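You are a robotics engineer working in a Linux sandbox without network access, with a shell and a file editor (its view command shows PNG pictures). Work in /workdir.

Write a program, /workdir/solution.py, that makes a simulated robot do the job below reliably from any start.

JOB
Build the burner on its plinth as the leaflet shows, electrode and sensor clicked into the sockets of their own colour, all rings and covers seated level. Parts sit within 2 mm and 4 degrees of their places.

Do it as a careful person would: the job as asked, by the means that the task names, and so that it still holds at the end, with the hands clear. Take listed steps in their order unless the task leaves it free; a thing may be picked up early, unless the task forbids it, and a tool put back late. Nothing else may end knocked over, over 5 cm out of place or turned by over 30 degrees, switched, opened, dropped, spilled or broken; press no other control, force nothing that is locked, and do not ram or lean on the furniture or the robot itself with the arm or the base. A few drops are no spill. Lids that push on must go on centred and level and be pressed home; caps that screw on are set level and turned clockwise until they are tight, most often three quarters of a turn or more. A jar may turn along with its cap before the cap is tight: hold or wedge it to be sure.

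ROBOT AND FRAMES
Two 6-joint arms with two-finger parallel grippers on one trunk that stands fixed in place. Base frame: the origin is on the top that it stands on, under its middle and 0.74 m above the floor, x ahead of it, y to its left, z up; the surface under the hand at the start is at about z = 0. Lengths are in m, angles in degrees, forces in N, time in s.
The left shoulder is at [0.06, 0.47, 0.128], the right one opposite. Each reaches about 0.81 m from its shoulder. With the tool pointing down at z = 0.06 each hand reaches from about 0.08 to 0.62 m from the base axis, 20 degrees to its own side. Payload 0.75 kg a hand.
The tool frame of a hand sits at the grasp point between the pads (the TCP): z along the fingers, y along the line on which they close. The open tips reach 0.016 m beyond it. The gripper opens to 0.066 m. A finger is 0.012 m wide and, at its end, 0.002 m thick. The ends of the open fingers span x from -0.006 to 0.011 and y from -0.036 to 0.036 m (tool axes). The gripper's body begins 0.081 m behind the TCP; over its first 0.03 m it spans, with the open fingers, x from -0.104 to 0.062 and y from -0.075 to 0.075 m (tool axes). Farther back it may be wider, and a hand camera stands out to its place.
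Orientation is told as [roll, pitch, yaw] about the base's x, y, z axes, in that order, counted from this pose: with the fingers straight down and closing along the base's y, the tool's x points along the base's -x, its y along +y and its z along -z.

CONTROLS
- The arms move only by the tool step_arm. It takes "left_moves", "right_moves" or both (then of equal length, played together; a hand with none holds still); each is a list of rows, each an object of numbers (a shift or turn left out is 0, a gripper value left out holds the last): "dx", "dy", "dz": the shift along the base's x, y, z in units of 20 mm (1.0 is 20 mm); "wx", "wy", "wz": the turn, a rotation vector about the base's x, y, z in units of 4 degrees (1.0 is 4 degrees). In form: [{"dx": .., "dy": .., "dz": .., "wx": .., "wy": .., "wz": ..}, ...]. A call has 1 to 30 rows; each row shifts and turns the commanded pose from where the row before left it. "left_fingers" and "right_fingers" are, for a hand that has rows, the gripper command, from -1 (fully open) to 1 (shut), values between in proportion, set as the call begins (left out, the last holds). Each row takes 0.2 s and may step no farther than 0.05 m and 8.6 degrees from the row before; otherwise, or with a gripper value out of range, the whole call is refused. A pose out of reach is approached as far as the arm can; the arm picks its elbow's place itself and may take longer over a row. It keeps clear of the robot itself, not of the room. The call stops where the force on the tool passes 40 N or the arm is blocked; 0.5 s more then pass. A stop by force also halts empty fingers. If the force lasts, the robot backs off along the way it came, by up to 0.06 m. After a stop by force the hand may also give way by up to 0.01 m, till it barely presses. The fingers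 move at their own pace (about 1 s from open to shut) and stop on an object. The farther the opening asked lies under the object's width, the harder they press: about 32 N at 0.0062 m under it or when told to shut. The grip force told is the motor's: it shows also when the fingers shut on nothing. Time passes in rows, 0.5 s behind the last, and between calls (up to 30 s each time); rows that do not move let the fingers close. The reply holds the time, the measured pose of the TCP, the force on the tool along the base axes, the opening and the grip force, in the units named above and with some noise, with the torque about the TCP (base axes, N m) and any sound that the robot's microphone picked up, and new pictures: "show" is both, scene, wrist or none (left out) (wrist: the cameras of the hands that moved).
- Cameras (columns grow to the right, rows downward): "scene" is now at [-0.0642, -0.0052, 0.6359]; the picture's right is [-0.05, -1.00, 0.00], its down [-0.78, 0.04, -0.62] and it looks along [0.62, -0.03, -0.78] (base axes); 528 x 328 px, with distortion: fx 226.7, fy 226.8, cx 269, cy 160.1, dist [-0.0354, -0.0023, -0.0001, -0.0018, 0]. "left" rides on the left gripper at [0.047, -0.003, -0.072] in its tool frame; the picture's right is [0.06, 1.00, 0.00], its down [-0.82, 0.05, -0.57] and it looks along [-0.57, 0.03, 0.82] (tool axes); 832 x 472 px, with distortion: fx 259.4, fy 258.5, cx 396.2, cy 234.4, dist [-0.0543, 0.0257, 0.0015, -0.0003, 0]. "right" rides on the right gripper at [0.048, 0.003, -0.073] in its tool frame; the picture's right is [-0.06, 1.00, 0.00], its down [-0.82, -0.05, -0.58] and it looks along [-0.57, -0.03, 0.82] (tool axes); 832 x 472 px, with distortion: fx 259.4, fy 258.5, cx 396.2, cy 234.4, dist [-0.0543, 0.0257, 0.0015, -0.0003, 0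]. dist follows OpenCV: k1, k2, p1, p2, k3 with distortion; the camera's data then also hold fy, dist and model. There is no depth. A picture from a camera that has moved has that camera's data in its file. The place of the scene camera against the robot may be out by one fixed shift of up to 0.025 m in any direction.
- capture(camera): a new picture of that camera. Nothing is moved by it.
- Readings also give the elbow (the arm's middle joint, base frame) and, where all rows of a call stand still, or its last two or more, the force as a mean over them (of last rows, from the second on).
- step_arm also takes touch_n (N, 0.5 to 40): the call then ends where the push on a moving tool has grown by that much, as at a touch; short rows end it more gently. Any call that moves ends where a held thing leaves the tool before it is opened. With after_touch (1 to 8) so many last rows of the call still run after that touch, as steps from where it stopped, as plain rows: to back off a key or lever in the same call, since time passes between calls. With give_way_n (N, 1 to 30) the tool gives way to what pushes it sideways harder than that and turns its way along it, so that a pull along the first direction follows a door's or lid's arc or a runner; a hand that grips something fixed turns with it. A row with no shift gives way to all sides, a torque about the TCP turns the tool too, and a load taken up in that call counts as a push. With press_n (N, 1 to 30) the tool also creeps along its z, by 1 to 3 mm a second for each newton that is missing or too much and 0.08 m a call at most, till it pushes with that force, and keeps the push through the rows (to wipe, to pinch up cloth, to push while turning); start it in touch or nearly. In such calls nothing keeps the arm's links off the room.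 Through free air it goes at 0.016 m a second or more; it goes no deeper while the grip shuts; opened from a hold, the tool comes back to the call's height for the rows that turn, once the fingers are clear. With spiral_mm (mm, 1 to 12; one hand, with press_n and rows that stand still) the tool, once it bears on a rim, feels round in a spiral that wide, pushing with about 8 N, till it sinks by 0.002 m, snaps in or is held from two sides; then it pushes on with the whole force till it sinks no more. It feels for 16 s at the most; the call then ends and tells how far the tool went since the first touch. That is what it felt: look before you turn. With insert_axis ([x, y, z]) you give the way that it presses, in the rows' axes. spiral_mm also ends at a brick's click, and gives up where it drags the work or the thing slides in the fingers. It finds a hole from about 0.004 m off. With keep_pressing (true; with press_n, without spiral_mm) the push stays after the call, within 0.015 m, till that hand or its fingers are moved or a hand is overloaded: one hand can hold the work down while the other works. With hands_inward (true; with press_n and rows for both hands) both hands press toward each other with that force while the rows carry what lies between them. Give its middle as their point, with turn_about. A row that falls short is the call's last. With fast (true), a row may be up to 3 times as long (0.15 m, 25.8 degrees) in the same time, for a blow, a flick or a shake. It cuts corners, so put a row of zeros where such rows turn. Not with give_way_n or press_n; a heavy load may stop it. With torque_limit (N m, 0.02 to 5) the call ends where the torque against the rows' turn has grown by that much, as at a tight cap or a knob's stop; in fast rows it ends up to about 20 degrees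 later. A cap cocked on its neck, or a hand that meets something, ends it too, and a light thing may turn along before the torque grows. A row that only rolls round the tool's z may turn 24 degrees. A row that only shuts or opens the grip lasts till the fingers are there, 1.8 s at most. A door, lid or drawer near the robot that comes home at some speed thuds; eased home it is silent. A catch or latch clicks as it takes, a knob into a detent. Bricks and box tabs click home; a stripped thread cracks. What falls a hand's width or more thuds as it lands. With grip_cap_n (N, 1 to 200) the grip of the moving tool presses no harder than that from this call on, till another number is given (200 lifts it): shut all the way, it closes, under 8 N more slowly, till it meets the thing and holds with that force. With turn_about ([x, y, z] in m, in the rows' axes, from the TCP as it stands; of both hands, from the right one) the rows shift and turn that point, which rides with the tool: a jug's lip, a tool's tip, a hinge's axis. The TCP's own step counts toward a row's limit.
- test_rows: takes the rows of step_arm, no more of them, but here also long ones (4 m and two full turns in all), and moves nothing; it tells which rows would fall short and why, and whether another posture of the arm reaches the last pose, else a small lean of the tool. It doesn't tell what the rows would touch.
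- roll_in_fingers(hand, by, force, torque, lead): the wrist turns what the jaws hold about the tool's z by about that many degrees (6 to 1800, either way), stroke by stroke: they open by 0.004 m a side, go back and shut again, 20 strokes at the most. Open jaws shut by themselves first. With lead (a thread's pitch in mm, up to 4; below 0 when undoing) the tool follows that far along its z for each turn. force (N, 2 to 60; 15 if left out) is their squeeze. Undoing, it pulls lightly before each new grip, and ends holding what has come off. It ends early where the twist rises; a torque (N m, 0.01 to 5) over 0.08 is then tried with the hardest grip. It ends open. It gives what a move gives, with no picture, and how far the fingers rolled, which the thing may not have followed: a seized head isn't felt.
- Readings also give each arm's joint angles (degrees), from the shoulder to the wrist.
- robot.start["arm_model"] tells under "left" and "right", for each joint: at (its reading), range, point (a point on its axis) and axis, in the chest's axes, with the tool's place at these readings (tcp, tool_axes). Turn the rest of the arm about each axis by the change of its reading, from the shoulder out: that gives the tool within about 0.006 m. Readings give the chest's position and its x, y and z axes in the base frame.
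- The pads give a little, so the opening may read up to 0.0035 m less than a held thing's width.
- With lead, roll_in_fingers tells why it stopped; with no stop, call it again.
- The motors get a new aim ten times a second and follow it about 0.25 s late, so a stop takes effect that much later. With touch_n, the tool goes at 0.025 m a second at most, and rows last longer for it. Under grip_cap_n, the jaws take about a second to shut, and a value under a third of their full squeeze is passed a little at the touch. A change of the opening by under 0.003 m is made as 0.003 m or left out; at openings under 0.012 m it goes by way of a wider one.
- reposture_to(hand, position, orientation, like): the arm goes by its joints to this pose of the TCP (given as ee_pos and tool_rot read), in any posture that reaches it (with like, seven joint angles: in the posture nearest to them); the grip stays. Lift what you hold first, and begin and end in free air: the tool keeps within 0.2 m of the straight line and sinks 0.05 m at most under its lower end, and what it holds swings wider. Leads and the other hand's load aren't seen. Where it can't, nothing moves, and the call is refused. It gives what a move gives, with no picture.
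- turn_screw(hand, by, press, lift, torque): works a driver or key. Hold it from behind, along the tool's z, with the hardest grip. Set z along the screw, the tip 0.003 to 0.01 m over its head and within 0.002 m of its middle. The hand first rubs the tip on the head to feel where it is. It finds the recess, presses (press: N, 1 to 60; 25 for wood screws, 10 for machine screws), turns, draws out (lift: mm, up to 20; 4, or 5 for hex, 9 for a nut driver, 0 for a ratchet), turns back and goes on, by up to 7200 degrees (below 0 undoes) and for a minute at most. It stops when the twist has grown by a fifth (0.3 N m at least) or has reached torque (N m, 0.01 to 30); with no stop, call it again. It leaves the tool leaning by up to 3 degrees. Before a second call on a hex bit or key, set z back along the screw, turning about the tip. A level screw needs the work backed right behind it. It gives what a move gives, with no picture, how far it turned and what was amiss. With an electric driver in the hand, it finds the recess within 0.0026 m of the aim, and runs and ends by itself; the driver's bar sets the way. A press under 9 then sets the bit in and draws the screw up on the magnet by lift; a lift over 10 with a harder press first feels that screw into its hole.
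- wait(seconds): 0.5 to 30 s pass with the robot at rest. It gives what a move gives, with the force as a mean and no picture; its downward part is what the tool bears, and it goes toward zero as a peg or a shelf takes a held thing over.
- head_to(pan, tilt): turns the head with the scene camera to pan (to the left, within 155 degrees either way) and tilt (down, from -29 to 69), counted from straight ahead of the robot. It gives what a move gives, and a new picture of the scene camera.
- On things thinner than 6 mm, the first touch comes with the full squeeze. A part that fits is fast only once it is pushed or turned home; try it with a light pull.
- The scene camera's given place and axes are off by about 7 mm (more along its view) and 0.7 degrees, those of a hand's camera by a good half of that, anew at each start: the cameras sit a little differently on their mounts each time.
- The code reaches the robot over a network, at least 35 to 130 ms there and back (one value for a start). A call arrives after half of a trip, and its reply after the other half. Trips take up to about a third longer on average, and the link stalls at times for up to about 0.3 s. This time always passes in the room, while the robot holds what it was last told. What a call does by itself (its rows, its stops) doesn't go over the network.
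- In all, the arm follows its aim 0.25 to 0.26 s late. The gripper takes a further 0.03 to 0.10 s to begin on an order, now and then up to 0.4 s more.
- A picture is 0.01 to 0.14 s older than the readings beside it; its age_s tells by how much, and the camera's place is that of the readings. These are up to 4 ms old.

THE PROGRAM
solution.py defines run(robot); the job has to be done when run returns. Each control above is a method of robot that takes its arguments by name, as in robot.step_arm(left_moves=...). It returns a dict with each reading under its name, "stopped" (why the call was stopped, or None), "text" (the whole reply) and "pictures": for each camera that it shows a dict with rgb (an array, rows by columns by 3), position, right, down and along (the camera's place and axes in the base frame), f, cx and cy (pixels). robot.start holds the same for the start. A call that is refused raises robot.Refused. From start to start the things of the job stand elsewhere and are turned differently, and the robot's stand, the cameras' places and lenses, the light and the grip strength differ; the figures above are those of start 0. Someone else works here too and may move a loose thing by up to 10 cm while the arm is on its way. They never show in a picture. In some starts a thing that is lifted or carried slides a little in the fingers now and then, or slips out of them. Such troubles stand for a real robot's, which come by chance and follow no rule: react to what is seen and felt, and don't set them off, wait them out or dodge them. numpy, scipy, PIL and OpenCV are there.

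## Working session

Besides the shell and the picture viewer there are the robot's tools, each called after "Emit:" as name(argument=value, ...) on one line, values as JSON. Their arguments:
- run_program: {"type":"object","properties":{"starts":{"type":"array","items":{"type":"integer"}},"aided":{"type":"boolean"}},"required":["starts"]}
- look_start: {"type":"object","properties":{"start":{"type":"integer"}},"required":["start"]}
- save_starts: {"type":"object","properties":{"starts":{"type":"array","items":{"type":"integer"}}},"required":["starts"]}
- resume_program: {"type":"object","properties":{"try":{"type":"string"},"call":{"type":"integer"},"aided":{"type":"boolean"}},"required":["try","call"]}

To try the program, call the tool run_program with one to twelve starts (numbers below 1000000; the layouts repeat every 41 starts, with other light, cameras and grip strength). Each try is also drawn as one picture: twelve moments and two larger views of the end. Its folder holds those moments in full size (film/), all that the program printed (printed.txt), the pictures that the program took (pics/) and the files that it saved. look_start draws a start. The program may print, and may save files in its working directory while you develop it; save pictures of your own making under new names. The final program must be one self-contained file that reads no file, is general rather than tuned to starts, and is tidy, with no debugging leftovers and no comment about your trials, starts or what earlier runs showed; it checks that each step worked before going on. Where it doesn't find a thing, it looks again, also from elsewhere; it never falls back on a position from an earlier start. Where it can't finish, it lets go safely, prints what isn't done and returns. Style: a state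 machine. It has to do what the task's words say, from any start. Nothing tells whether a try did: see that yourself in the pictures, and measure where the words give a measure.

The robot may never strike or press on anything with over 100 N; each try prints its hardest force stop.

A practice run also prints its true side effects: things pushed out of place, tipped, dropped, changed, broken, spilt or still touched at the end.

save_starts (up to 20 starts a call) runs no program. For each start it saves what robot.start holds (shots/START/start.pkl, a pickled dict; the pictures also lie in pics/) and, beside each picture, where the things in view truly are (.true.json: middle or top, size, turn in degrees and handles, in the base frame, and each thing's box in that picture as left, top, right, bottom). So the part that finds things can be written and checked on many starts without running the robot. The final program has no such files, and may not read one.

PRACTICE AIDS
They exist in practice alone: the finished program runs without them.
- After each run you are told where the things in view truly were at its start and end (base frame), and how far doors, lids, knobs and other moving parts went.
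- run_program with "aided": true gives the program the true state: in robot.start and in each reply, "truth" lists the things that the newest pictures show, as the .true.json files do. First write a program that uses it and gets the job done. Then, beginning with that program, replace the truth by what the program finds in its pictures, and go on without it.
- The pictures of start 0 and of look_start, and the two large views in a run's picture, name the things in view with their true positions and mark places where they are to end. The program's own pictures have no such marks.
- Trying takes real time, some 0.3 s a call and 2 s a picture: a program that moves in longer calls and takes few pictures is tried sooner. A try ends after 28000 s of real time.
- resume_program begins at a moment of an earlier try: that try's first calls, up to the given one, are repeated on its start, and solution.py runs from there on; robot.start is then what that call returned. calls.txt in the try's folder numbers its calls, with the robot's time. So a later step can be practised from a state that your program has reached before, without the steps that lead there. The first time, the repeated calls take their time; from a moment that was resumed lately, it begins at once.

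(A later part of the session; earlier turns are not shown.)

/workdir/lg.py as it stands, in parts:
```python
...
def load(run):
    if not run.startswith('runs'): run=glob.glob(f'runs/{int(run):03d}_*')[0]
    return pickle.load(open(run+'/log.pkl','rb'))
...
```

```bash
cd /workdir; cat src/g_part.py src/h_table.py src/i_plan.py; cat harness.py nt.sh
```

```text
# ---------------------------------------------------------------- the parts

class Part:
    """A part of the burner: its looks, how it is gripped, where it goes, and where it was last seen.

    heights: of its foot on the plinth when it is home, where it has to be best centred, and when it is clear (mm).
    walls, hold: the radii of the two faces that are gripped, and the height at which they are (mm).
    lean: the lean of the fingers that lets the hand's camera see it best (degrees).
    light, warm: the ranges of its brightness against the picture's, and of its red over its blue.
    tilts: how it may rest (degrees off upright).
    """

    def __init__(self, name, shape, heights, walls, hold, lean, light, warm, tilts):
        self.name, self.shape, self.light, self.warm, self.tilts = name, shape, light, warm, tilts
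        self.loose = shape not in (PIN, TUBE, HEAD)
        self.round_shape = HEAD_ROUND if shape is HEAD else shape
        self.seat, self.entry, self.clear = UP * heights[0] * MM, heights[1] * MM, heights[2] * MM
        self.grip_point, self.width = np.array([0, np.mean(walls), hold]) * MM, np.ptp(walls) * MM
        self.lean = lean * DEG
        self.frame, self.not_at = None, collections.deque(maxlen=3)
        self.carried = self.maybe_on_seat = self.placed = False

    def middle(self, frame=None):
        return carry(self.frame if frame is None else frame, UP * self.shape.height / 2)

    def missed_at(self, place):
        return any(np.linalg.norm((place - other)[:2]) < 0.015 for other in self.not_at)

    def resting(self, tilt):
        """The frames, one for each way that it may be tipped so far, in which it rests on the table's origin."""
        frames = []
        for way in np.arange(0, 360, 360 if tilt == 0 else 45 if tilt < 60 else 15) * DEG:
            axes = turn(np.array([np.cos(way), np.sin(way), 0]) * tilt * DEG)
            frames.append(pose((*-axes[:2, 2] * self.shape.height / 2, -(self.shape.points @ axes[2]).min()), axes))
        return frames

    def examine(self, place, floors, views, width=6 * MM):
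        """The pose, however it rests, that fits best with its middle near that place."""
        views = [view for view in views if view.shows(view.pixels(place))] or views
        shifts = np.vstack([grid(width, 1.5 * MM) + (place[0], place[1], floor) for floor in floors])
        guesses = []
        for tilt in self.tilts:
            for frame in self.resting(tilt):
                frames = around(frame, shifts)
                scores = edge_scores(self.round_shape, frames, views, 80)
                guesses.append((scores.max(), frames[scores.argmax()]))
        guesses.sort(key=lambda guess: -guess[0])
        frame = max((self.settle(self.round_shape, frame, views, 5 * DEG) for _, frame in guesses[:3]),
                    key=lambda sighting: sighting.match).frame
        if self.shape is HEAD:
            turns = around(frame, turns=np.outer(np.arange(0, 360, 2) * DEG, frame[:3, 2]))
            frame = best_fit(HEAD_KEYS, turns, views, [1e-4] * 5 + [2 * DEG]).frame
        return self.confirm(frame, views, [MM] * 3 + [DEG] * 3, FINE)

    @staticmethod
    def settle(shape, guess, views, tilt):
        """The best fit within a few millimetres of a guess whose tilt is that doubtful."""
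        jolts = around(guess, grid(2.4 * MM, 0.8 * MM, 3 * MM, 1.5 * MM))
        return best_fit(shape, jolts, views, [2 * MM] * 3 + [tilt] * 3, 2, CLOSE[1:])

    def refine(self, guess, views):
        return self.confirm(self.settle(self.shape, guess, views, DEG).frame, views, [MM] * 3 + [DEG] * 3, FINE)

    def confirm(self, guess, views, spread, reaches=CLOSE):
        """Fit it from a guess; the match is marked down as far as the colour there is not the part's."""
        seen = fit(self.shape, guess, views, spread, reaches)
        tint = tint_of(self.round_shape, seen.frame, views)
        misses = [max(low - value, value - high, 0) for value, (low, high) in zip(tint, (self.light, self.warm))]
        trace_tint(seen, tint)
        seen.match *= np.exp(-(misses[0] / 0.2) ** 2 - (misses[1] / 0.1) ** 2)
        return seen


def tint_of(shape, frame, views):
    """The brightness and the warmth of the colour that the pictures have on a shape."""
    colours = np.vstack([view.colours(shape, frame) / view.brightness for view in views])
    red, green, blue = np.median(colours, 0) if len(colours) else np.zeros(3)
    return (red + green + blue) / 3, (red - blue) / (red + blue + 1e-6)


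def burner_parts():
    """The parts in the leaflet's order."""
    white, copper, steel = ((0.6, 2), (0.05, 0.35)), ((0.25, 1.2), (0.45, 1)), ((0.6, 2), (0.03, 0.47))
    mirror = ((0.6, 2), (0.03, 0.62))
    brass, black = ((0.35, 2), (0.33, 1)), ((0, 0.7), (0.03, 0.33))
    return [Part('spark electrode', PIN, (32.4, 40.5, 42.5), (-5.1, 5.1), 22, 15, *white, (0, 90)),
            Part('flame sensor', PIN, (32.4, 40.5, 42.5), (-5.1, 5.1), 22, 15, *copper, (0, 90)),
            Part('mixing tube', TUBE, (32.7, 42.5, 45), (-13.5, 13.5), 23, 20, *mirror, (0, 90)),
            Part('spoked head', HEAD, (39, 61, 69), (43.3, 60), 13, 10, *steel, (0, 8)),
            Part('brass ring', BRASS_RING, (55, 58, 61), (48.2, 60), 12.5, 10, *brass, (0, 10)),
            Part('black ring', BLACK_RING, (63, 65, 69), (42.75, 62.5), 9, 10, *black, (0, 10)),
            Part('brass crown', CROWN, (55.2, 64, 68.3), (-22, 22), 12, 15, *brass, (0, 12, 22, 32)),
            Part('black cover', COVER, (67.6, 70, 74.2), (-24.5, 24.5), 9, 15, *black, (0, 12, 22, 32))]


# ---------------------------------------------------------------- what lies where

class Table:
    """The boards, the pins' holder, the loose parts and the burner as far as it is built."""

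    def __init__(self, bench):
        self.bench, self.parts = bench, burner_parts()
        self.chart = Chart(1.5 * MM)
        self.boards, self.holder, self.stages = [], None, []

    def assign_sockets(self):
        """The copper sensor goes to the warmer of the two sockets, the white electrode to the other."""
        warmths = [tint_of(Shape([socket]), self.bench.plinth, self.bench.views)[1] for socket in PLINTH_SOCKETS]
        trace('sockets', np.round(warmths, 2))
        for part, index in zip(self.parts, np.argsort(warmths)):
            part.seat[:2] = np.array(SOCKETS[index]) * MM
        self.stages = [PLINTH]
        for part in self.parts:
            self.stages.append(self.stages[-1].joined(part.shape, part.seat / MM))

    def next_part(self):
        return next((part for part in self.parts if not part.placed), None)

    def burner(self):
        """The shape of the plinth with all that is on it."""
        return self.stages[sum(part.placed for part in self.parts)]

    def core(self):
        """The same without the rings and covers, which have some play."""
        return self.stages[sum(part.placed for part in self.parts[:4])]

    def travel_height(self):
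        """The height at which a part's foot passes over everything."""
        return max(self.burner().height, 0.058) + 0.025

    def cluttered(self, views):
        """The pictures with the holder and the burner as things that hide loose parts."""
        return [view.behind((HOLDER_TOP, self.holder), (self.burner(), self.bench.plinth)) for view in views]

    def find_plinth(self, views):
        """Find the plinth anew; of its quarter turns, the one nearest to what it had is taken."""
        bench = self.bench
        frame = find_square(views, PLINTH_AFAR, MM).frame
        quarters = np.round(wrap(yaw_of(bench.plinth) - yaw_of(frame)) / (np.pi / 2))
        frame = level_pose(*frame[:2, 3], 0, yaw_of(frame) + quarters * np.pi / 2)
        seen = fit(self.burner(), frame, views, [3 * MM, 3 * MM, MM, 0.3 * DEG, 0.3 * DEG, 2 * DEG])
        trace('find plinth', round(seen.match, 2), fmt(gap(seen.frame, bench.plinth)))
        if seen.match < 0.2:
            raise Trouble('the plinth was not found')
        bench.plinth = level_pose(*seen.frame[:2, 3], 0, yaw_of(seen.frame))

    def find_fixtures(self, views):
        """Find the green boards and the pins' holder."""
        green, cover = 0, 0
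        for view in views:
            image, shown = self.chart.laid(view, 12 * MM)
            green = green + shown * (image[..., 1] - image[..., 0]) / (image[..., 1] + image[..., 0] + 1)
            cover = cover + shown
        green = cv2.morphologyEx(np.uint8(green > 0.015 * cover), cv2.MORPH_OPEN, np.ones((5, 5)))
        self.boards = [cv2.convexHull(contour) for contour in cv2.findContours(green, cv2.RETR_EXTERNAL, cv2.CHAIN_APPROX_SIMPLE)[0]
                       if cv2.contourArea(contour) * self.chart.step ** 2 > 0.01]
        if not self.parts[1].placed:
            self.find_holder(views)

    def find_holder(self, views):
        filled = HOLDER.joined(PIN, HOLDER_PLACES[0]).joined(PIN, HOLDER_PLACES[1])
        frames = self.chart.spots(HOLDER, [level_pose(0, 0, 0, yaw * DEG) for yaw in range(0, 180, 6)], views, 8)
        frames += [] if self.holder is None else [self.holder]
        seen = max((fit(filled, frame, views, [5 * MM, 5 * MM, MM, 0.2 * DEG, 0.2 * DEG, 3 * DEG]) for frame in frames),
                   key=lambda sighting: sighting.match)
        self.holder = seen.frame
        trace('fixtures', len(self.boards), round(seen.match, 2), seen.frame[:3, 3])

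    def relief(self, without=None, loose=True):
        """For each cell of the chart the height of what stands there."""
        heights = np.zeros(self.chart.places.shape[:2], np.float32)
        for board in self.boards:
            cv2.fillConvexPoly(heights, board, 12 * MM)
            cv2.polylines(heights, [board], True, 12 * MM, 5)
        for shape, frame in ((HOLDER, self.holder), (PLINTH_BLOCK, self.bench.plinth)):
            cells = np.int32(self.chart.cells(carry(frame, shape.points))[::-1]).T
            cv2.fillConvexPoly(heights, cv2.convexHull(cells), shape.height)
        things = [(self.burner(), self.bench.plinth)]
        things += [(part.shape, part.frame) for part in self.parts
                   if loose and not part.placed and part.frame is not None and part is not without]
        for shape, frame in things:
            points = carry(frame, np.vstack([shape.skin, shape.points]))
            np.maximum.at(heights, self.chart.cells(points), points[:, 2])
        return heights

    def over(self, frame, half_x, half_y):
        """The cells of the chart that lie in a rectangle about the frame."""
        local = (self.chart.places - frame[:2, 3]) @ frame[:2, :2]
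        return (np.abs(local) < (half_x, half_y)).all(2)

    def within(self, place, radius):
        return np.linalg.norm(self.chart.places - place[:2], axis=2) < radius

    def floors(self, part, place):
        """The heights on which the part may rest with its middle near that place."""
        heights = self.relief(loose=False)[self.within(place, max(part.shape.radius, 0.015))]
        return np.linspace(heights.min(), heights.max(), 1 + int(np.ceil(np.ptp(heights) / (6.1 * MM))))

    def free_for(self, part):
        """The cells in reach where the part was not looked for in vain, and nothing else is known to be."""
        free = (self.chart.places[..., 0] < 0.53) & ~self.over(self.holder, 0.055, 0.018)
        for arm in self.bench.arms:
            free &= ~self.within(arm.pivots[0], 0.13)
        for other in self.parts:
            if other is not part and not other.placed and other.frame is not None:
                free &= ~self.within(other.middle(), max(other.shape.radius, 0.01))
        for place in part.not_at:
            free &= ~self.within(place, 0.015)
        return free

    def sightings(self, part, views):
        """Batches of the part's likeliest poses, each with the odds of that kind of place."""
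        if part.maybe_on_seat:
            yield 1, [part.refine(self.bench.plinth @ pose(part.seat), [view.behind((self.burner(), self.bench.plinth)) for view in views])]
        if part.shape is PIN:
            frames = [self.holder @ pose(np.array(place) * MM) for place in HOLDER_PLACES]
            yield 1 if part.carried else 2, [part.confirm(frame, views, [MM, MM, MM / 4] + [DEG] * 3) for frame in frames
                                             if not part.missed_at(part.middle(frame))]
        free, plinth = self.free_for(part), self.over(self.bench.plinth, 0.1, 0.1)
        for floors, region, odds in (((0, 12), free & ~plinth, 1), ((32, 45, 60), free & plinth, 1 if part.carried else 0.7)):
            for tilt in sorted({0, 90} & set(part.tilts)):
                frames = [shifted(frame, UP * floor * MM) for floor in floors for frame in part.resting(tilt)[:12]]
                keep = 3 if part.shape.radius > 0.05 else 6
                places = [part.middle(frame) for frame in self.chart.spots(part.round_shape, frames, views, keep, region)]
                yield odds * (0.8 if tilt else 1), [part.examine(place, self.floors(part, place), views) for place in places]

    def search(self, part, views):
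        """Look for a part all over these pictures; it is left with the best pose found, or with none."""
        part.frame, best = None, 0.12
        for odds, batch in self.sightings(part, self.cluttered(views)):
            for seen in batch:
                trace_search(part, seen)
                if seen.match * odds > best:
                    part.frame, best = seen.frame, seen.match * odds
            if best > 0.36:
                break
        trace('search', part.name, round(best, 2), None if part.frame is None else (part.middle(), round(tilt_of(part.frame) / DEG)))

    def search_all(self, views):
        """Look for all loose parts, the large ones first."""
        loose = [part for part in self.parts if not part.placed]
        for part in loose:
            part.frame = None
        for part in sorted(loose, key=lambda part: -part.shape.radius):
            self.search(part, views)


# ---------------------------------------------------------------- choosing how to grip and how to set down

PAD = np.array([3.0, 0, 11.0]) * MM
SPARES = np.array([7, 4.5, 3]) * MM


class Room:
    """Rates poses of a hand by how easily the arm reaches them and how much room there is round it."""

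    GAPS = ((1, 12.0), (2, 3.0), (3, 1.0), (5, 0.3))

    def __init__(self, table, without=None):
        self.chart, self.travel_height = table.chart, table.travel_height()
        relief = table.relief(without)
        self.reliefs = [cv2.dilate(relief, cv2.getStructuringElement(cv2.MORPH_ELLIPSE, (2 * cells + 1,) * 2))
                        for cells, _ in self.GAPS]

    def crowding(self, tools, opening):
        fingers, body = (points @ tools[:, :3, :3].transpose(0, 2, 1) + tools[:, None, :3, 3] for points in hand_points(opening))
        cells, costs = self.chart.cells(fingers), 0
        for relief, (_, weight) in zip(self.reliefs, self.GAPS):
            depths = (relief[cells] - fingers[..., 2] + 1.5 * MM).clip(0, 4 * MM) / (4 * MM)
            costs = costs + weight * (depths.max(1) + 4 * depths.mean(1))
        low = (self.reliefs[-1][self.chart.cells(body)] - body[..., 2]).max(1) + 0.015
        far = (body[..., 0] - 0.72 * body[..., 2]).max(1) - 0.46
        return costs + (low.clip(0) / 0.005) ** 2 + (far.clip(0) / 0.03) ** 2

    def openings(self, tools, width):
        """For each pose the best opening round a thing that wide, and its cost."""
        openings = np.minimum(width + 2 * SPARES, WIDEST)
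        costs = np.array([self.crowding(tools, opening) + index for index, opening in enumerate(openings)])
        return openings[costs.argmin(0)], costs.min(0)

    def strain(self, arm, tools):
        joints, margins = arm.solve(tools)
        above = tools.copy()
        above[:, 2, 3] = self.travel_height + 0.035
        margins = np.minimum(margins, arm.solve(above, joints)[1])
        costs = (12 * DEG / margins.clip(DEG)) ** 2 + (joints[:, 3] / (35 * DEG)) ** 2 + (joints[:, 5] / (110 * DEG)) ** 2
        wrists = (tools[:, :2, 3] - 0.2 * tools[:, :2, 2])[:, None]
        forearms = wrists + np.linspace(0, 0.5, 6)[:, None] * (arm.pivots[0, :2] - wrists)
        by_trunk = (0.2 - np.linalg.norm(forearms, axis=2).min(1)).clip(0)
        return np.where(margins > 2 * DEG, costs + (by_trunk / 0.015) ** 2, np.inf)


def spun(frame, angles):
    return np.array([frame @ level_pose(0, 0, 0, angle) for angle in angles])


def grips_on(part):
    """Ways to hold the part, as poses of the tool in its frame, each with a cost; the fingers close along its y."""
    lying = tilt_of(part.frame) > 45 * DEG
    leans = np.arange(-60, 61, 5) if lying else np.arange(-30, 31, 6)
    for flip in (0, np.pi) if part.grip_point[1] else (0,):
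        for lean in leans * DEG:
            for back in (0, 3.5 * MM) if lying else (0,):
                grip = hand_pose(part.grip_point, flip, -lean) @ pose(-PAD - UP * back)
                yield grip, ((lean - part.lean) / (18 * DEG)) ** 2 + back / (2 * MM)


def plan_grasps(table, part):
    """Ways (arm, tool pose in the part's frame, opening) to take the part so that it can be set down, best first."""
    spins = np.arange(0, 360, 7.5) * DEG
    before, after = Room(table), Room(table, part)
    seats = spun(table.bench.plinth @ pose(part.seat), spins)
    plans = []
    for grip, cost in grips_on(part):
        picks, places = spun(part.frame, spins) @ grip, seats @ grip
        openings, crowding = before.openings(picks, part.width)
        setting = after.openings(places, part.width)[1]
        for arm in table.bench.arms:
            placing = setting + after.strain(arm, places)
            costs = cost + crowding + before.strain(arm, picks) + (placing if part.shape is HEAD else placing.min())
            plans += [(costs[i], arm, level_pose(0, 0, 0, spins[i]) @ grip, openings[i]) for i in np.argsort(costs)[:13:4]]
    return ranked(plans)


def plan_presses(table, part):
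    """Ways (arm, tool pose in the part's frame, opening) to take a pin by its tip, best first."""
    room, opening = Room(table, part), 18 * MM
    leans, spins = np.array(list(itertools.product(range(0, 31, 6), range(0, 360, 15)))).T * DEG
    tools = np.array([hand_pose(carry(part.frame, PIN_TIP), spin, -lean) @ pose(-PAD) for lean, spin in zip(leans, spins)])
    costs = room.crowding(tools, opening) + (leans / (7 * DEG)) ** 2
    return ranked([(cost, arm, inverse(part.frame) @ tool, opening)
                   for arm in table.bench.arms for cost, tool in zip(costs + room.strain(arm, tools), tools)])


def ranked(plans):
    plans = sorted((plan for plan in plans if np.isfinite(plan[0])), key=lambda plan: plan[0])
    trace('plans', [(round(float(c), 1), a.side, round(tilt_of(g @ pose(axes=FINGERS_DOWN)) / DEG), round(o / MM)) for c, a, g, o in plans[:4]])
    if not plans:
        raise Trouble('it is out of reach')
    return [plan[1:] for plan in plans]


def plan_seats(table, part, arm, held):
    """The part's poses in the plinth's frame in which the arm can set it down as it holds it, best first."""
    spins = np.zeros(1) if part.shape is HEAD else np.arange(0, 360, 5) * DEG
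    seats = spun(pose(part.seat), spins)
    tools, room = table.bench.plinth @ seats @ inverse(held), Room(table, part)
    costs = room.openings(tools, part.width)[1] + room.strain(arm, tools)
    trace('seats', np.round(np.sort(costs)[:3], 1))
    return [seats[i] for i in np.argsort(costs) if np.isfinite(costs[i])]


# ================================================================ development harness
import os, pickle, time, traceback, glob
np.set_printoptions(precision=3, suppress=True, linewidth=200)
LOG = []
NOTES = None
def fmt(g): return str(np.round(g[:3] / MM, 1)) + str(np.round(g[3:] / DEG, 2))
def trace(*a):
    clock = next((o['clock'] for _, _, o in LOG[::-1] if 'clock' in o), 0)
    print(len(LOG) - 1, clock, *a, file=NOTES, flush=True)
def trace_view(v): v.call = len(LOG) - 1
def trace_tint(s, t): s.tint = np.round(t, 2)
def trace_keep(b): pickle.dump(([(a.errors, a.mount) for a in b.arms], b.plinth), open('cal.pkl', 'wb'))
def trace_search(*a): pass
def trace_(*a): pass
DRAWN = []
def trace_draw(views, shape, frame, at=None):
    for v in views:
        if not hasattr(v, 'call'): continue
        pts = v.pixels(carry(frame, v.outline(shape, frame)[0]))
        centre = carry(frame, UP * shape.height / 2 if at is None else at)
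        size = 0.03 if at is not None else max(shape.radius * 1.25, shape.height * 0.7)
        DRAWN.append((v.call, v.arm.side, np.float32(pts), v.pixels(centre), size * 259 / np.linalg.norm(centre - v.frame[:3, 3])))
class Recorder:
    def __init__(s, robot, past=()):
        s.robot = robot; s.past = list(past)
        s.start = s.past.pop(0)[2] if s.past else robot.start
        s.Refused = robot.Refused if robot else RuntimeError
        LOG.append(('start', {}, s.start))
    def __getattr__(s, name):
        def call(**k):
            if s.past:
                n, k0, o = s.past.pop(0)
                assert n == name, ('replay differs', len(LOG), n, name)
            elif s.robot is None: raise KeyboardInterrupt
            else: o = getattr(s.robot, name)(**k); o['wall'] = time.time()
            LOG.append((name, k, dict(o, pictures={c: {x: y for x, y in p.items() if x != 'rgb'} for c, p in (o.get('pictures') or {}).items()})))
            return o
        return call
real_run = run
def run(robot):
    global NOTES
    NOTES = open('notes.txt', 'w')
    try: real_run(Recorder(robot))
    except Exception: trace(traceback.format_exc()); print(traceback.format_exc()[-600:])
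    finally: pickle.dump(LOG, open('log.pkl', 'wb')); pickle.dump(DRAWN, open('drawn.pkl', 'wb'))
#!/bin/bash
# nt.sh run start first last [regex]
awk -v a=$3 -v b=$4 '$1+0>=a && $1+0<=b && $0 !~ /^ /' runs/$(printf %03d $1)_start$2/notes.txt | grep -E "${5:-.}" | grep -vE "${6:-^$}" | sed -E 's/ +/ /g; s/\[ /[/g; s/ \]/]/g' | cut -c1-${W:-210}
```

```bash
cd /workdir; ls runs/023_start69 runs/023_start69/film | head -50; for s in 49 80 45 52 54 56 59 60 63 65 69 73; do echo "--- $s"; grep -E "SETBACK|heard" runs/023_start$s/notes.txt | cut -c1-150 | tr '\n' ';' | sed -E "s/heard \['heard: //g" | cut -c1-900; echo; done
```

```text
runs/023_start69:
cal.pkl
calls.txt
drawn.pkl
film
film.png
log.pkl
notes.txt
pics
printed.txt
solution.py

runs/023_start69/film:
00_0s.png
01_35s.png
02_74s.png
03_107s.png
04_179s.png
05_248s.png
06_324s.png
07_512s.png
08_735s.png
09_905s.png
10_1057s.png
11_1223s.png
--- 49
132 209.6 snap'];201 288.6 snap'];366 491.2 pop'];367 492.1 snap'];488 633.3 SETBACK it does not go home;

--- 80
135 234.8 snap'];215 332.4 snap'];

--- 45
124 210.7 snap'];196 297.8 snap'];361 498.9 SETBACK it does not go home;

--- 52
130 205.9 snap'];188 271.3 SETBACK it is not on its seat;242 367.7 snap'];296 427.5 SETBACK it does not go home;526 695.9 SETBACK it does not sit well;

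--- 54
127 203.6 snap'];205 289.1 snap'];238 328.6 SETBACK the fingers do not get round it;494 654.0 SETBACK it does not sit well;

--- 56
122 206.1 snap'];199 305.6 SETBACK the fingers do not get round it;254 401.0 snap'];387 535.9 pop'];388 536.6 snap'];408 562.1 SETBACK it is not where it was seen;442 626.5 SETBACK it is not where it was seen;476 689.6 SETBACK it is not where it was seen;508 750.5 SETBACK it is not where it was seen;685 984.7 SETBACK it was moved;764 1077.7 SETBACK it does not sit well;

--- 59
147 244.2 snap'];218 335.2 snap'];235 357.7 SETBACK it is not where it was seen;455 664.9 SETBACK the arm was stopped on its way;592 856.7 SETBACK the arm was stopped on its way;594 858.6 SETBACK the arm was stopped on its way;596 860.5 SETBACK the arm was stopped on its way;598 862.4 SETBACK the arm was stopped on its way;600 864.3 SETBACK the arm was stopped on its way;681 976.1 SETBACK it does not sit well;

--- 60
130 215.6 snap'];198 297.7 snap'];297 415.4 pop'];298 418.6 snap'];299 419.3 pop, pop'];

--- 63
15 21.6 SETBACK the left arm could not be trued on the plinth;147 238.6 snap'];214 316.9 snap'];

--- 65
135 213.7 snap'];199 289.4 snap'];230 326.0 SETBACK the fingers do not get round it;

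--- 69
124 207.3 snap'];144 232.5 SETBACK it was moved;182 304.9 SETBACK it was moved;220 378.2 SETBACK it was moved;258 451.4 SETBACK it was moved;296 526.4 SETBACK it was moved;334 601.1 SETBACK it was moved;372 674.5 SETBACK it was moved;462 807.4 snap'];

--- 73
121 203.6 SETBACK it does not go home;155 245.9 snap'];220 326.4 snap'];348 481.0 SETBACK it does not go home;433 578.9 SETBACK it does not go home;
```

```bash
cd /workdir; ./nt.sh 23 60 280 325; echo; ./nt.sh 23 49 350 380; echo; ./nt.sh 23 56 372 398
```

```text
283 401.8 hover -1.5 4 drag 2.0
285 403.3 hold 0.19 400 [0.4 0.1 1.1][0.49 0.35 0.73] slid 0.23 [0.6 0.1 1.1][-0.21 -2.28 -0.47]
285 403.3 plinth 0.42 241 [-0.1 -0.2 0.4][-0.28 -0.38 0.15]
292 409.3 steer (2.4, 0.5) 4 (0.7, 0.7) 3 (2.3, 1.1) 4 (1.4, 1.0) 34 (1.1, 0.6) 4 (0.5, 0.7) 5 (1.7, 1.0) 4 [-0.7 1.6 0.][1.11 0.62 -0.17]
293 410.1 hold 0.18 400 [-0.5 0.2 1.][-1.69 -0.2 1.1] slid 0.21 [0.4 0.2 1.1][-0.18 -2.73 -0.2]
293 410.1 plinth 0.46 218 [0.1 0.1 -0.2][-0.07 0.08 -0.16]
295 412.0 steer (1.4, 2.2) 0345 (0.7, 1.2) 0 (0.2, 1.1) [0.1 0.2 -0.][1.18 0.84 0.1]
296 412.7 hold 0.18 397 [0.5 0.1 1.1][0.72 0.52 0.57] slid 0.2 [-1.1 0.4 -1.][-0.84 -9.41 -0.05]
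296 412.7 plinth 0.41 224 [-0.1 -0.3 0.][-0.13 -0.23 0.16]
296 412.7 aligned [0.2 0.5 33.2][-1.51 -2.1 0.02]
296 412.7 == insert spoked head
297 415.4 heard ['heard: pop']
297 415.4 dipped [-1.2 0.1 23.7][-1.92 -1.13 -0.39] [1.2 -3.4 5.4]
298 418.6 heard ['heard: snap']
299 419.3 heard ['heard: pop, pop']
299 419.3 sink [0.15] [-1.4 2.8 0.5]
299 419.3 sunk [-0.9 0.1 6.1][0.99 -0.57 -0.7]
313 430.2 stir 14 0.39
314 430.9 sink [-0.01] [1.5 -2.7 2.1]
314 430.9 sunk [-0. -0.1 2.1][0.63 -0.78 -0.31]
314 430.9 == centre spoked head
316 432.5 hold 0.44 368 [1.8 -0.1 -0.][0.53 1.13 -1.46] slid 0.26 [1.7 -0.6 1.2][1.75 1.27 -1.3]
316 432.5 plinth 0.57 160 [-0.1 1.7 0.4][0.17 -0.14 -0.29]
316 432.5 in [0.1 -0.5 2.6][0.26 -0.35 2.04]
316 432.5 == release spoked head
317 433.8 relaxed [-0.4 -0.4 0.9][0.5 -0.42 1.29] [9.2 -24.5 -2.1]
318 434.7 grip 0.030700000000000005 0.0306
318 434.7 let go [-1.7 -0.7 1.2][0.46 -0.39 1.69] [6.6 -16.7 -2.5]
320 437.7 == verify spoked head
322 439.3 swing left [0.4 0.3 -10.5][0.92 0.87 0.16] q [74. 33. 60. -23. 83. 10.]
325 442.4 swing left [-0.7 0.1 -1.9][0.46 0.08 -0.26] q [54. 34. 61. 17. 83. -14.]

350 477.4 hold 0.46 188 [0. 0.4 0.7][-0.92 0.2 -0.03] slid 0.46 [0. 0.3 0.8][-0.86 0.23 -0.03]
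350 477.4 plinth 0.6 494 [0.1 0. -0.1][0.1 0.03 0.]
350 477.4 aligned [-0.3 0.6 13.8][1.18 0.47 3.07]
350 477.4 == insert brass ring
352 480.6 sink [0.46, 0.14] [2.4 -3.5 3.6]
352 480.6 sunk [1.1 1.9 6.6][0.99 0.21 2.78]
361 487.5 stir 9 0.36
362 488.2 sink [0.04] [-8.4 13.4 -2.5]
362 488.2 sunk [-0.1 1.8 2.3][1.14 -0.22 3.29]
366 491.2 heard ['heard: pop']
367 492.1 heard ['heard: snap']
377 499.8 stir failed 0.15
377 499.8 == centre brass ring
379 501.3 hold 0.31 164 [-0.1 -0.3 0.9][-0.4 -2.11 0.06] slid 0.44 [0.5 0.7 2.2][-2.33 0.81 -0.09]
379 501.3 plinth 0.49 421 [-0.5 -0.1 0.7][0.15 0.37 0.14]
379 501.3 in [-0.7 1.7 -0.8][-0.16 -0.05 2.83]

376 523.4 steer (0.9, 0.5) 3 (0.8, 0.5) 3 (1.0, 0.5) 3 (0.8, 0.5) 3 (1.5, 0.4) 34 (0.3, 0.4) [0.3 -0.1 -0.][0.29 0.01 -0.46]
377 524.2 hold 0.58 411 [0.6 0.2 -1.3][-0.05 -0.05 1.48] slid 0.59 [0.6 0.2 -1.4][-0.06 -0.1 1.48]
377 524.2 plinth 0.54 174 [0.1 -0.4 -0.2][-0.15 -0.19 -0.09]
377 524.2 aligned [0.6 -1.1 35.9][-1.5 -0.42 0.5]
377 524.2 == insert spoked head
378 527.0 dipped [-1.6 1.1 20.6][-0.34 0.49 0.48] [-0.3 -0.1 3.1]
380 530.6 sink [0.04] [3.6 -3.9 3.8]
380 530.6 sunk [-0.4 0.9 4.4][-0.65 -0.04 0.25]
387 535.9 heard ['heard: pop']
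388 536.6 heard ['heard: snap']
389 537.4 stir 9 0.39
390 538.2 sink [0.03] [-6.6 13. -0.2]
390 538.2 sunk [-0.9 0.5 1.][-0.61 0.41 0.23]
390 538.2 == centre spoked head
392 539.7 hold 0.55 352 [1.1 0.2 -1.2][-0.22 1.51 1.86] slid 0.55 [1.1 0.2 -1.3][-0.26 1.46 1.89]
392 539.7 plinth 0.49 179 [0.1 0.2 -0.][0.21 -0.41 -0.16]
392 539.7 in [-0.6 -0.5 1.6][0.3 0.21 -0.11]
392 539.7 == release spoked head
393 541.1 relaxed [-0.6 -0.7 1.8][0.28 0.16 -0.22] [5.9 -9.6 -0.9]
394 542.0 grip 0.030700000000000005 0.0307
394 542.0 let go [-1.2 -0.5 2.1][0.31 0.33 -0.19] [0.8 -0.7 -2.7]
396 545.0 == verify spoked head
398 547.6 swing left [0.3 1.1 -6.2][0.31 0.4 0.2] q [73. 33. 61. -21. 78. 16.]
```

```bash
cd /workdir; cat lg.py; cat sh.py; cat t24.py; cat runs/023_start60/printed.txt; python3 -c "
import pickle
L=pickle.load(open('runs/023_start60/log.pkl','rb'))
for i in range(294,303): print(i,L[i][0],{k:(v if 'moves' not in k else len(v)) for k,v in L[i][1].items()}); print(L[i][2]['text'][:900])
"
```

```text
import pickle,numpy as np,cv2,glob
def load(run):
    if not run.startswith('runs'): run=glob.glob(f'runs/{int(run):03d}_*')[0]
    return pickle.load(open(run+'/log.pkl','rb'))
def pics(L):
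    out=[]
    for i,(n,k,o) in enumerate(L):
        for c,p in o.get('pictures',{}).items():
            if i>0: out.append(dict(p,cam=c,tag=o.get('tag'),i=i,o=o))
    return out
def tile(ims,cols,out='v/a.png',labels=None):
    ims=[np.ascontiguousarray(i if i.ndim==3 else np.dstack([i]*3)).astype(np.uint8) for i in ims]
    if labels is not None:
        for i,l in zip(ims,labels): cv2.putText(i,str(l),(3,14),0,0.5,(255,255,0),1)
    H=max(i.shape[0] for i in ims);W=max(i.shape[1] for i in ims)
    ims=[np.pad(i,((0,H-i.shape[0]),(0,W-i.shape[1]),(0,0))) for i in ims]
    while len(ims)%cols: ims.append(ims[0]*0)
    cv2.imwrite(out,np.vstack([np.hstack(ims[i:i+cols]) for i in range(0,len(ims),cols)])[:,:,::-1])
def crop(im,u,v,w,h,sc,rot=True):
    M=np.array([[sc,0,w*sc/2-u*sc],[0,sc,h*sc/2-v*sc]],float)
    o=cv2.warpAffine(im,M,(int(w*sc),int(h*sc)),flags=cv2.INTER_CUBIC)
    return o[::-1,::-1] if rot else o

class Lazy(dict):
    def __missing__(s,k):
        if k!='rgb': raise KeyError(k)
        return cv2.imread(s['file'])[:,:,::-1].copy()
def ld(run,start):
    d=f'/workdir/runs/{int(run):03d}_start{start}';L=pickle.load(open(d+'/log.pkl','rb'))
    F={c:iter(sorted(glob.glob(d+f'/pics/*_{c}.png'),key=lambda f:int(f.split('/')[-1].split('_')[0]))) for c in ('left','right','scene')}
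    for n,k,o in L:
        for c,p in list((o.get('pictures') or {}).items()): o['pictures'][c]=Lazy({x:y for x,y in p.items() if x!='rgb'},file=next(F[c],None))
    return L
# sh.py run:start:first:last ... [cols] : overlays drawn by the program between these calls
import sys,pickle,glob,numpy as np,cv2
from lg import tile,crop,ld
A=sys.argv[1:];cols=int(A.pop()) if ':' not in A[-1] else 5;W=1700//cols;ims=[];lab=[]
for spec in A:
    r,st,a,b=map(int,spec.split(':'));d=f'runs/{r:03d}_start{st}';L=ld(r,st);D=pickle.load(open(d+'/drawn.pkl','rb'))
    for call,side,pts,c,r in D:
        if a<=call<=b:
            w=2*r*1.15;sc=W/w;im=L[call][2]['pictures'][side]['rgb']
            im=np.ascontiguousarray((255*(crop(np.float32(im),*c,w,w,sc,False).clip(0,255)/255)**.65).astype(np.uint8))
            for p in pts: cv2.circle(im,tuple(int(x) for x in (p-c+w/2)*sc*16),12,(0,255,255),-1,cv2.LINE_AA,4)
            ims.append(im[::-1,::-1]);lab.append(f'{st}:{call}')
    del L
tile(ims,cols,labels=lab)
# side by side: raw and overlay for given calls
import sys,pickle,numpy as np,cv2
from lg import tile,crop,ld
ims=[]
for spec in sys.argv[1:]:
    r,st,call,k=map(int,spec.split(':'));L=ld(r,st);D=[d for d in pickle.load(open(f'runs/{r:03d}_start{st}/drawn.pkl','rb')) if d[0]==call]
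    _,side,pts,c,rad=D[k];w=2*rad*1.05;sc=420/w
    im=np.ascontiguousarray((255*(crop(np.float32(L[call][2]['pictures'][side]['rgb']),*c,w,w,sc,False).clip(0,255)/200).clip(0,1)**.55).astype(np.uint8));ims.append(im[::-1,::-1].copy())
    for p in pts: cv2.circle(im,tuple(int(x) for x in (p-c+w/2)*sc*16),12,(0,255,255),-1,cv2.LINE_AA,4)
    ims.append(im[::-1,::-1])
tile(ims,4)
The burner is built.
294 step_arm {'left_moves': 1}
clock: 411.1
left_ee_pos: [0.257, -0.0266, 0.0946]
left_tool_rot: [2.0, -5.2, -77.7]
left_contact_force: [1.8, -5.5, -2.9]
left_ft_torque: [-0.18, -0.03, 0.04]
left_opening: 0.0165
left_gripper_force: 27.3
left_joint angles: [68.8, 34.6, 0.0, 64.6, -1.2, 75.5, -8.6]
left_elbow: [0.1391, 0.266, 0.3411]
right_ee_pos: [0.2343, -0.4248, 0.2497]
right_tool_rot: [-1.8, -0.6, -6.4]
right_contact_force: [1.7, 1.2, 0.7]
right_ft_torque: [-0.02, -0.04, -0.05]
right_opening: 0.066
right_gripper_force: 0.0
right_joint angles: [16.5, -33.7, 0.0, 116.4, -1.8, 97.6, 22.7]
right_elbow: [-0.0519, -0.5027, 0.411]
left joints allow a turn about the tool's z of: [160.0, -180.0]
chest position: [-0.0, -0.0002, 0.1279]
chest axes: [[1.0, 0.0, 0.0], [0.0, 1.0, 0.0], [0.0, 0.0, 1.0]]
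head pan, tilt: [0.0, 54.0]
295 step_arm {'left_moves': 1}
clock: 412.0
left_ee_pos: [0.2575, -0.0263, 0.0945]
left_tool_rot: [1.8, -5.2, -77.6]
left_contact_force: [1.8, -6.2, -1.4]
left_ft_torque: [-0.17, -0.02, -0.01]
left_opening: 0.0165
left_gripper_force: 26.9
left_joint angles: [68.7, 34.6, 0.0, 64.6, -1.0, 75.5, -8.7]
left_elbow: [0.14, 0.266, 0.341]
right_ee_pos: [0.2343, -0.4248, 0.2497]
right_tool_rot: [-1.8, -0.6, -6.4]
right_contact_force: [2.0, 0.3, -0.1]
right_ft_torque: [0.01, -0.01, -0.03]
right_opening: 0.066
right_gripper_force: 0.0
right_joint angles: [16.5, -33.8, 0.0, 116.4, -1.8, 97.6, 22.7]
right_elbow: [-0.0519, -0.5027, 0.411]
left joints allow a turn about the tool's z of: [160.0, -180.0]
chest position: [-0.0, -0.0002, 0.1279]
chest axes: [[1.0, 0.0, 0.0], [0.0, 1.0, 0.0], [0.0, 0.0, 1.0]]
head pan, tilt: [0.0, 54.0]
296 step_arm {'left_moves': 1, 'show': 'wrist'}
clock: 412.7
left_ee_pos: [0.2575, -0.0262, 0.0944]
left_tool_rot: [1.8, -5.2, -77.6]
left_contact_force: [2.0, -7.0, -0.6]
left_mean force: [2.27, -6.7, -1.65]
left_ft_torque: [-0.14, -0.02, -0.01]
left_opening: 0.0165
left_gripper_force: 26.8
left_joint angles: [68.6, 34.6, 0.0, 64.6, -1.0, 75.5, -8.7]
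left_elbow: [0.14, 0.266, 0.341]
right_ee_pos: [0.2343, -0.4248, 0.2497]
right_tool_rot: [-1.8, -0.6, -6.4]
right_contact_force: [2.6, 0.1, 0.5]
right_mean force: [2.24, 0.52, 0.07]
right_ft_torque: [-0.01, 0.0, -0.01]
right_opening: 0.066
right_gripper_force: 0.2
right_joint angles: [16.5, -33.8, 0.0, 116.4, -1.8, 97.6, 22.7]
right_elbow: [-0.0519, -0.5027, 0.411]
left joints allow a turn about the tool's z of: [160.0, -180.0]
chest position: [-0.0, -0.0002, 0.1279]
chest axes: [[1.0, 0.0, 0.0], [0.0, 1.0, 0.0], [0.0, 0.0, 1.0]]
head pan, tilt: [0.0, 54.0]
297 step_arm {'left_moves': 9}
clock: 415.4
left_ee_pos: [0.2573, -0.0248, 0.0852]
left_tool_rot: [1.6, -4.1, -78.0]
left_contact_force: [1.2, -3.4, 5.4]
left_ft_torque: [0.36, 0.08, -0.06]
left_opening: 0.0165
left_gripper_force: 26.5
left_joint angles: [68.6, 35.4, 0.0, 64.8, -0.9, 75.5, -9.2]
left_elbow: [0.1411, 0.2629, 0.3381]
right_ee_pos: [0.2342, -0.4248, 0.2498]
right_tool_rot: [-1.8, -0.6, -6.4]
right_contact_force: [1.6, 0.4, 0.2]
right_ft_torque: [0.0, -0.02, -0.04]
right_opening: 0.066
right_gripper_force: 0.1
right_joint angles: [16.5, -33.8, 0.0, 116.4, -1.8, 97.6, 22.7]
right_elbow: [-0.0519, -0.5027, 0.411]
left joints allow a turn about the tool's z of: [160.0, -180.0]
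chest position: [-0.0, -0.0002, 0.1279]
chest axes: [[1.0, 0.0, 0.0], [0.0, 1.0, 0.0], [0.0, 0.0, 1.0]]
head pan, tilt: [0.0, 54.0]
heard: pop
298 step_arm {'left_moves': 13}
clock: 418.6
left_ee_pos: [0.2573, -0.0264, 0.0689]
left_tool_rot: [4.7, -4.6, -79.1]
left_contact_force: [3.2, -4.6, 4.5]
left_ft_torque: [0.23, 0.1, -0.3]
left_opening: 0.0166
left_gripper_force: 26.6
left_joint angles: [69.8, 35.8, 0.0, 67.5, -4.1, 71.5, -8.0]
left_elbow: [0.1371, 0.2601, 0.3361]
right_ee_pos: [0.2342, -0.4248, 0.2499]
right_tool_rot: [-1.7, -0.6, -6.4]
right_contact_force: [1.4, -0.1, -0.1]
right_ft_torque: [-0.02, -0.02, 0.0]
right_opening: 0.066
right_gripper_force: 0.1
right_joint angles: [16.5, -33.8, 0.0, 116.4, -1.8, 97.6, 22.7]
right_elbow: [-0.0531, -0.5031, 0.41]
left joints allow a turn about the tool's z of: [160.0, -180.0]
chest position: [-0.0, -0.0002, 0.1279]
chest axes: [[1.0, 0.0, 0.0], [0.0, 1.0, 0.0], [0.0, 0.0, 1.0]]
head pan, tilt: [0.0, 54.0]
heard: snap
299 step_arm {'left_moves': 1}
clock: 419.3
left_ee_pos: [0.2564, -0.0251, 0.0653]
left_tool_rot: [4.6, -4.3, -78.7]
left_contact_force: [-1.4, 2.8, 0.5]
left_ft_torque: [-0.21, -0.08, -0.16]
left_opening: 0.0166
left_gripper_force: 26.8
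left_joint angles: [69.8, 36.0, 0.0, 67.9, -4.1, 71.3, -7.6]
left_elbow: [0.137, 0.259, 0.3359]
right_ee_pos: [0.2342, -0.4248, 0.2499]
right_tool_rot: [-1.7, -0.6, -6.4]
right_contact_force: [2.2, 0.8, -0.1]
right_ft_torque: [0.0, -0.02, 0.01]
right_opening: 0.066
right_gripper_force: 0.1
right_joint angles: [16.5, -33.8, 0.0, 116.4, -1.8, 97.6, 22.7]
right_elbow: [-0.0531, -0.5031, 0.41]
left joints allow a turn about the tool's z of: [160.0, -180.0]
chest position: [-0.0, -0.0002, 0.1279]
chest axes: [[1.0, 0.0, 0.0], [0.0, 1.0, 0.0], [0.0, 0.0, 1.0]]
head pan, tilt: [0.0, 54.0]
heard: pop, pop
300 step_arm {'left_moves': 1}
clock: 420.1
left_ee_pos: [0.2569, -0.025, 0.0641]
left_tool_rot: [5.0, -4.2, -78.9]
left_contact_force: [0.3, -3.4, 1.9]
left_ft_torque: [0.21, 0.24, -0.17]
left_opening: 0.0166
left_gripper_force: 26.8
left_joint angles: [69.9, 36.0, 0.0, 68.1, -4.5, 71.1, -7.6]
left_elbow: [0.137, 0.259, 0.3359]
right_ee_pos: [0.2342, -0.4248, 0.2499]
right_tool_rot: [-1.7, -0.6, -6.4]
right_contact_force: [1.4, 0.8, -0.2]
right_ft_torque: [0.0, 0.0, -0.01]
right_opening: 0.066
right_gripper_force: 0.0
right_joint angles: [16.5, -33.8, 0.0, 116.4, -1.8, 97.6, 22.7]
right_elbow: [-0.0531, -0.5031, 0.41]
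left joints allow a turn about the tool's z of: [160.0, -180.0]
chest position: [-0.0, -0.0002, 0.1279]
chest axes: [[1.0, 0.0, 0.0], [0.0, 1.0, 0.0], [0.0, 0.0, 1.0]]
head pan, tilt: [0.0, 54.0]
301 step_arm {'left_moves': 1}
clock: 420.9
left_ee_pos: [0.2566, -0.025, 0.0639]
left_tool_rot: [5.0, -4.1, -78.9]
left_contact_force: [-1.6, 3.3, -0.7]
left_ft_torque: [-0.27, -0.1, -0.29]
left_opening: 0.0166
left_gripper_force: 26.3
left_joint angles: [70.0, 36.1, 0.0, 68.1, -4.6, 71.1, -7.5]
left_elbow: [0.137, 0.259, 0.3359]
right_ee_pos: [0.2342, -0.4248, 0.2499]
right_tool_rot: [-1.7, -0.6, -6.4]
right_contact_force: [1.3, 0.3, 2.0]
right_ft_torque: [0.02, -0.03, -0.04]
right_opening: 0.066
right_gripper_force: 0.0
right_joint angles: [16.5, -33.8, 0.0, 116.4, -1.8, 97.6, 22.7]
right_elbow: [-0.0531, -0.5031, 0.41]
left joints allow a turn about the tool's z of: [160.0, -180.0]
chest position: [-0.0, -0.0002, 0.1279]
chest axes: [[1.0, 0.0, 0.0], [0.0, 1.0, 0.0], [0.0, 0.0, 1.0]]
head pan, tilt: [0.0, 54.0]
302 step_arm {'left_moves': 1}
clock: 421.6
left_ee_pos: [0.2565, -0.0253, 0.0635]
left_tool_rot: [4.7, -4.2, -78.7]
left_contact_force: [0.1, -0.3, 1.9]
left_ft_torque: [0.26, -0.04, -0.24]
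left_opening: 0.0166
left_gripper_force: 26.9
left_joint angles: [69.9, 36.1, 0.0, 68.1, -4.2, 71.1, -7.5]
left_elbow: [0.1369, 0.259, 0.335]
right_ee_pos: [0.2341, -0.4248, 0.2499]
right_tool_rot: [-1.7, -0.6, -6.4]
right_contact_force: [2.3, 0.6, 0.1]
right_ft_torque: [-0.01, 0.0, -0.02]
right_opening: 0.066
right_gripper_force: 0.0
right_joint angles: [16.5, -33.8, 0.0, 116.4, -1.8, 97.6, 22.7]
right_elbow: [-0.0531, -0.5031, 0.41]
left joints allow a turn about the tool's z of: [160.0, -180.0]
chest position: [-0.0, -0.0002, 0.1279]
chest axes: [[1.0, 0.0, 0.0], [0.0, 1.0, 0.0], [0.0, 0.0, 1.0]]
head pan, tilt: [0.0, 54.0]
```

```bash
cd /workdir; for d in runs/01[5-9]_* runs/02*; do if grep -q "pop" $d/notes.txt 2>/dev/null; then echo "--- $d"; awk '/== /{st=$0} /heard/{print $1,$2,$5,$6,$7,$8,"|",st}' $d/notes.txt | cut -c1-100; fi; done; cat runs/*/notes.txt | grep -o "heard: [a-z, ]*" | sort | uniq -c; ./nt.sh 23 60 255 284
```

```text
--- runs/015_start0
110 174.4 in row 5 (right | 105 165.9 == insert spark electrode
--- runs/020_start0
107 187.5 snap']    | 103 183.6 == click spark electrode
243 401.2 pop']    | 241 396.3 == withdraw flame sensor
--- runs/021_start20
130 225.5 snap']    | 125 218.6 == click spark electrode
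213 331.5 snap']    | 198 312.7 == click flame sensor
470 752.6 pop']    | 466 747.4 == insert mixing tube
472 755.2 snap']    | 471 753.5 == aim_anew mixing tube
488 771.9 pop']    | 485 768.4 == aim_anew mixing tube
--- runs/023_start49
132 209.6 snap']    | 114 192.8 == click spark electrode
201 288.6 snap']    | 184 271.2 == click flame sensor
366 491.2 pop']    | 350 477.4 == insert brass ring
367 492.1 snap']    | 350 477.4 == insert brass ring
--- runs/023_start56
122 206.1 snap']    | 111 195.0 == click spark electrode
254 401.0 snap']    | 232 373.0 == click flame sensor
387 535.9 pop']    | 377 524.2 == insert spoked head
388 536.6 snap']    | 377 524.2 == insert spoked head
--- runs/023_start60
130 215.6 snap']    | 117 197.1 == click spark electrode
198 297.7 snap']    | 188 286.9 == click flame sensor
297 415.4 pop']    | 296 412.7 == insert spoked head
298 418.6 snap']    | 296 412.7 == insert spoked head
299 419.3 pop, pop']   | 296 412.7 == insert spoked head
      7 heard: pop
      1 heard: pop, pop
     82 heard: snap
255 362.5 swing right [-1. -1.4 -1.3][-0.02 0.23 -0.37] q [73. 27. 73. -23. 78. 21.]
256 363.3 plinth 0.55 985 [0.1 -0.3 -0.6][-0.04 -0.09 0.06]
256 363.3 verify 0.65 [0.81 0.22] [-0.3 -0.2 -0.2][-0.62 0.5 -0.01] level 0.64 [-0.084 0.108 -0.214]
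256 363.3 == choose mixing tube
256 363.3 plans [(0.8, 'left', 6, 31), (0.8, 'left', 12, 31), (1.1, 'left', 0, 31), (1.6, 'left', 18, 31)]
256 363.3 == inspect spoked head
257 369.2 swing right [-1. -1. -10.6][-1.08 0.95 0.35] q [17. -33. 116. -2. 97. 23.]
259 372.5 swing left [2.7 -4. 8.4][-0.87 -1.07 -0.22] q [50. 17. 96. -24. 69. 18.]
262 375.7 swing left [-0.1 -0.4 3.9][-0.11 -0.74 -0.14] q [26. 16. 95. 18. 68. -22.]
263 376.5 inspect 0.53 [1.11 0.2] [-0.059 0.158 -0.158] [0.418 0.199 0.012] 0.4
263 376.5 == grasp spoked head
263 376.5 plans [(0.8, 'left', 6, 31), (0.8, 'left', 12, 31), (1.1, 'left', 0, 31), (1.6, 'left', 18, 31)]
265 380.9 swing left [0.7 -0.6 6.2][-0.31 -0.43 -0.24] q [45. 18. 92. -4. 66. 8.]
268 384.2 last look 0.64 0.63 [1.26 0.21] [-0.1 -0. 0.6][0.43 0.24 0.24]
270 386.9 hover -1.8 0 drag 1.2
270 386.9 reach [1.7 -0.2 1.8][-0.57 -0.27 0.32]
271 387.9 grip 0 0.0165
271 387.9 == lift spoked head
274 392.0 hold 0.21 397 [0.5 0.1 1.1][0.58 0.53 0.47] slid 0.21 [-0.2 0.2 0.3][-0.01 -4.55 -0.43]
274 392.0 == bring spoked head
274 392.0 seats [0.2]
276 394.9 swing left [-1.4 1. 2.6][-0.68 0.34 0.19] q [70. 37. 56. -3. 85. -8.]
277 395.6 hold 0.19 398 [0.4 0.1 0.9][0.89 0.51 0.14] slid 0.2 [0.8 -0.2 1.4][-1.26 -1.6 -0.46]
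277 395.6 plinth 0.5 285 [0.1 0.5 -0.1][0.17 0.07 -0.02]
277 395.6 == align spoked head
283 401.8 hover -1.5 4 drag 2.0
```

```bash
cd /workdir; python3 t24.py 23:60:285:0 23:60:296:0 23:60:316:0 23:60:296:1
```

```text
(no output)
```

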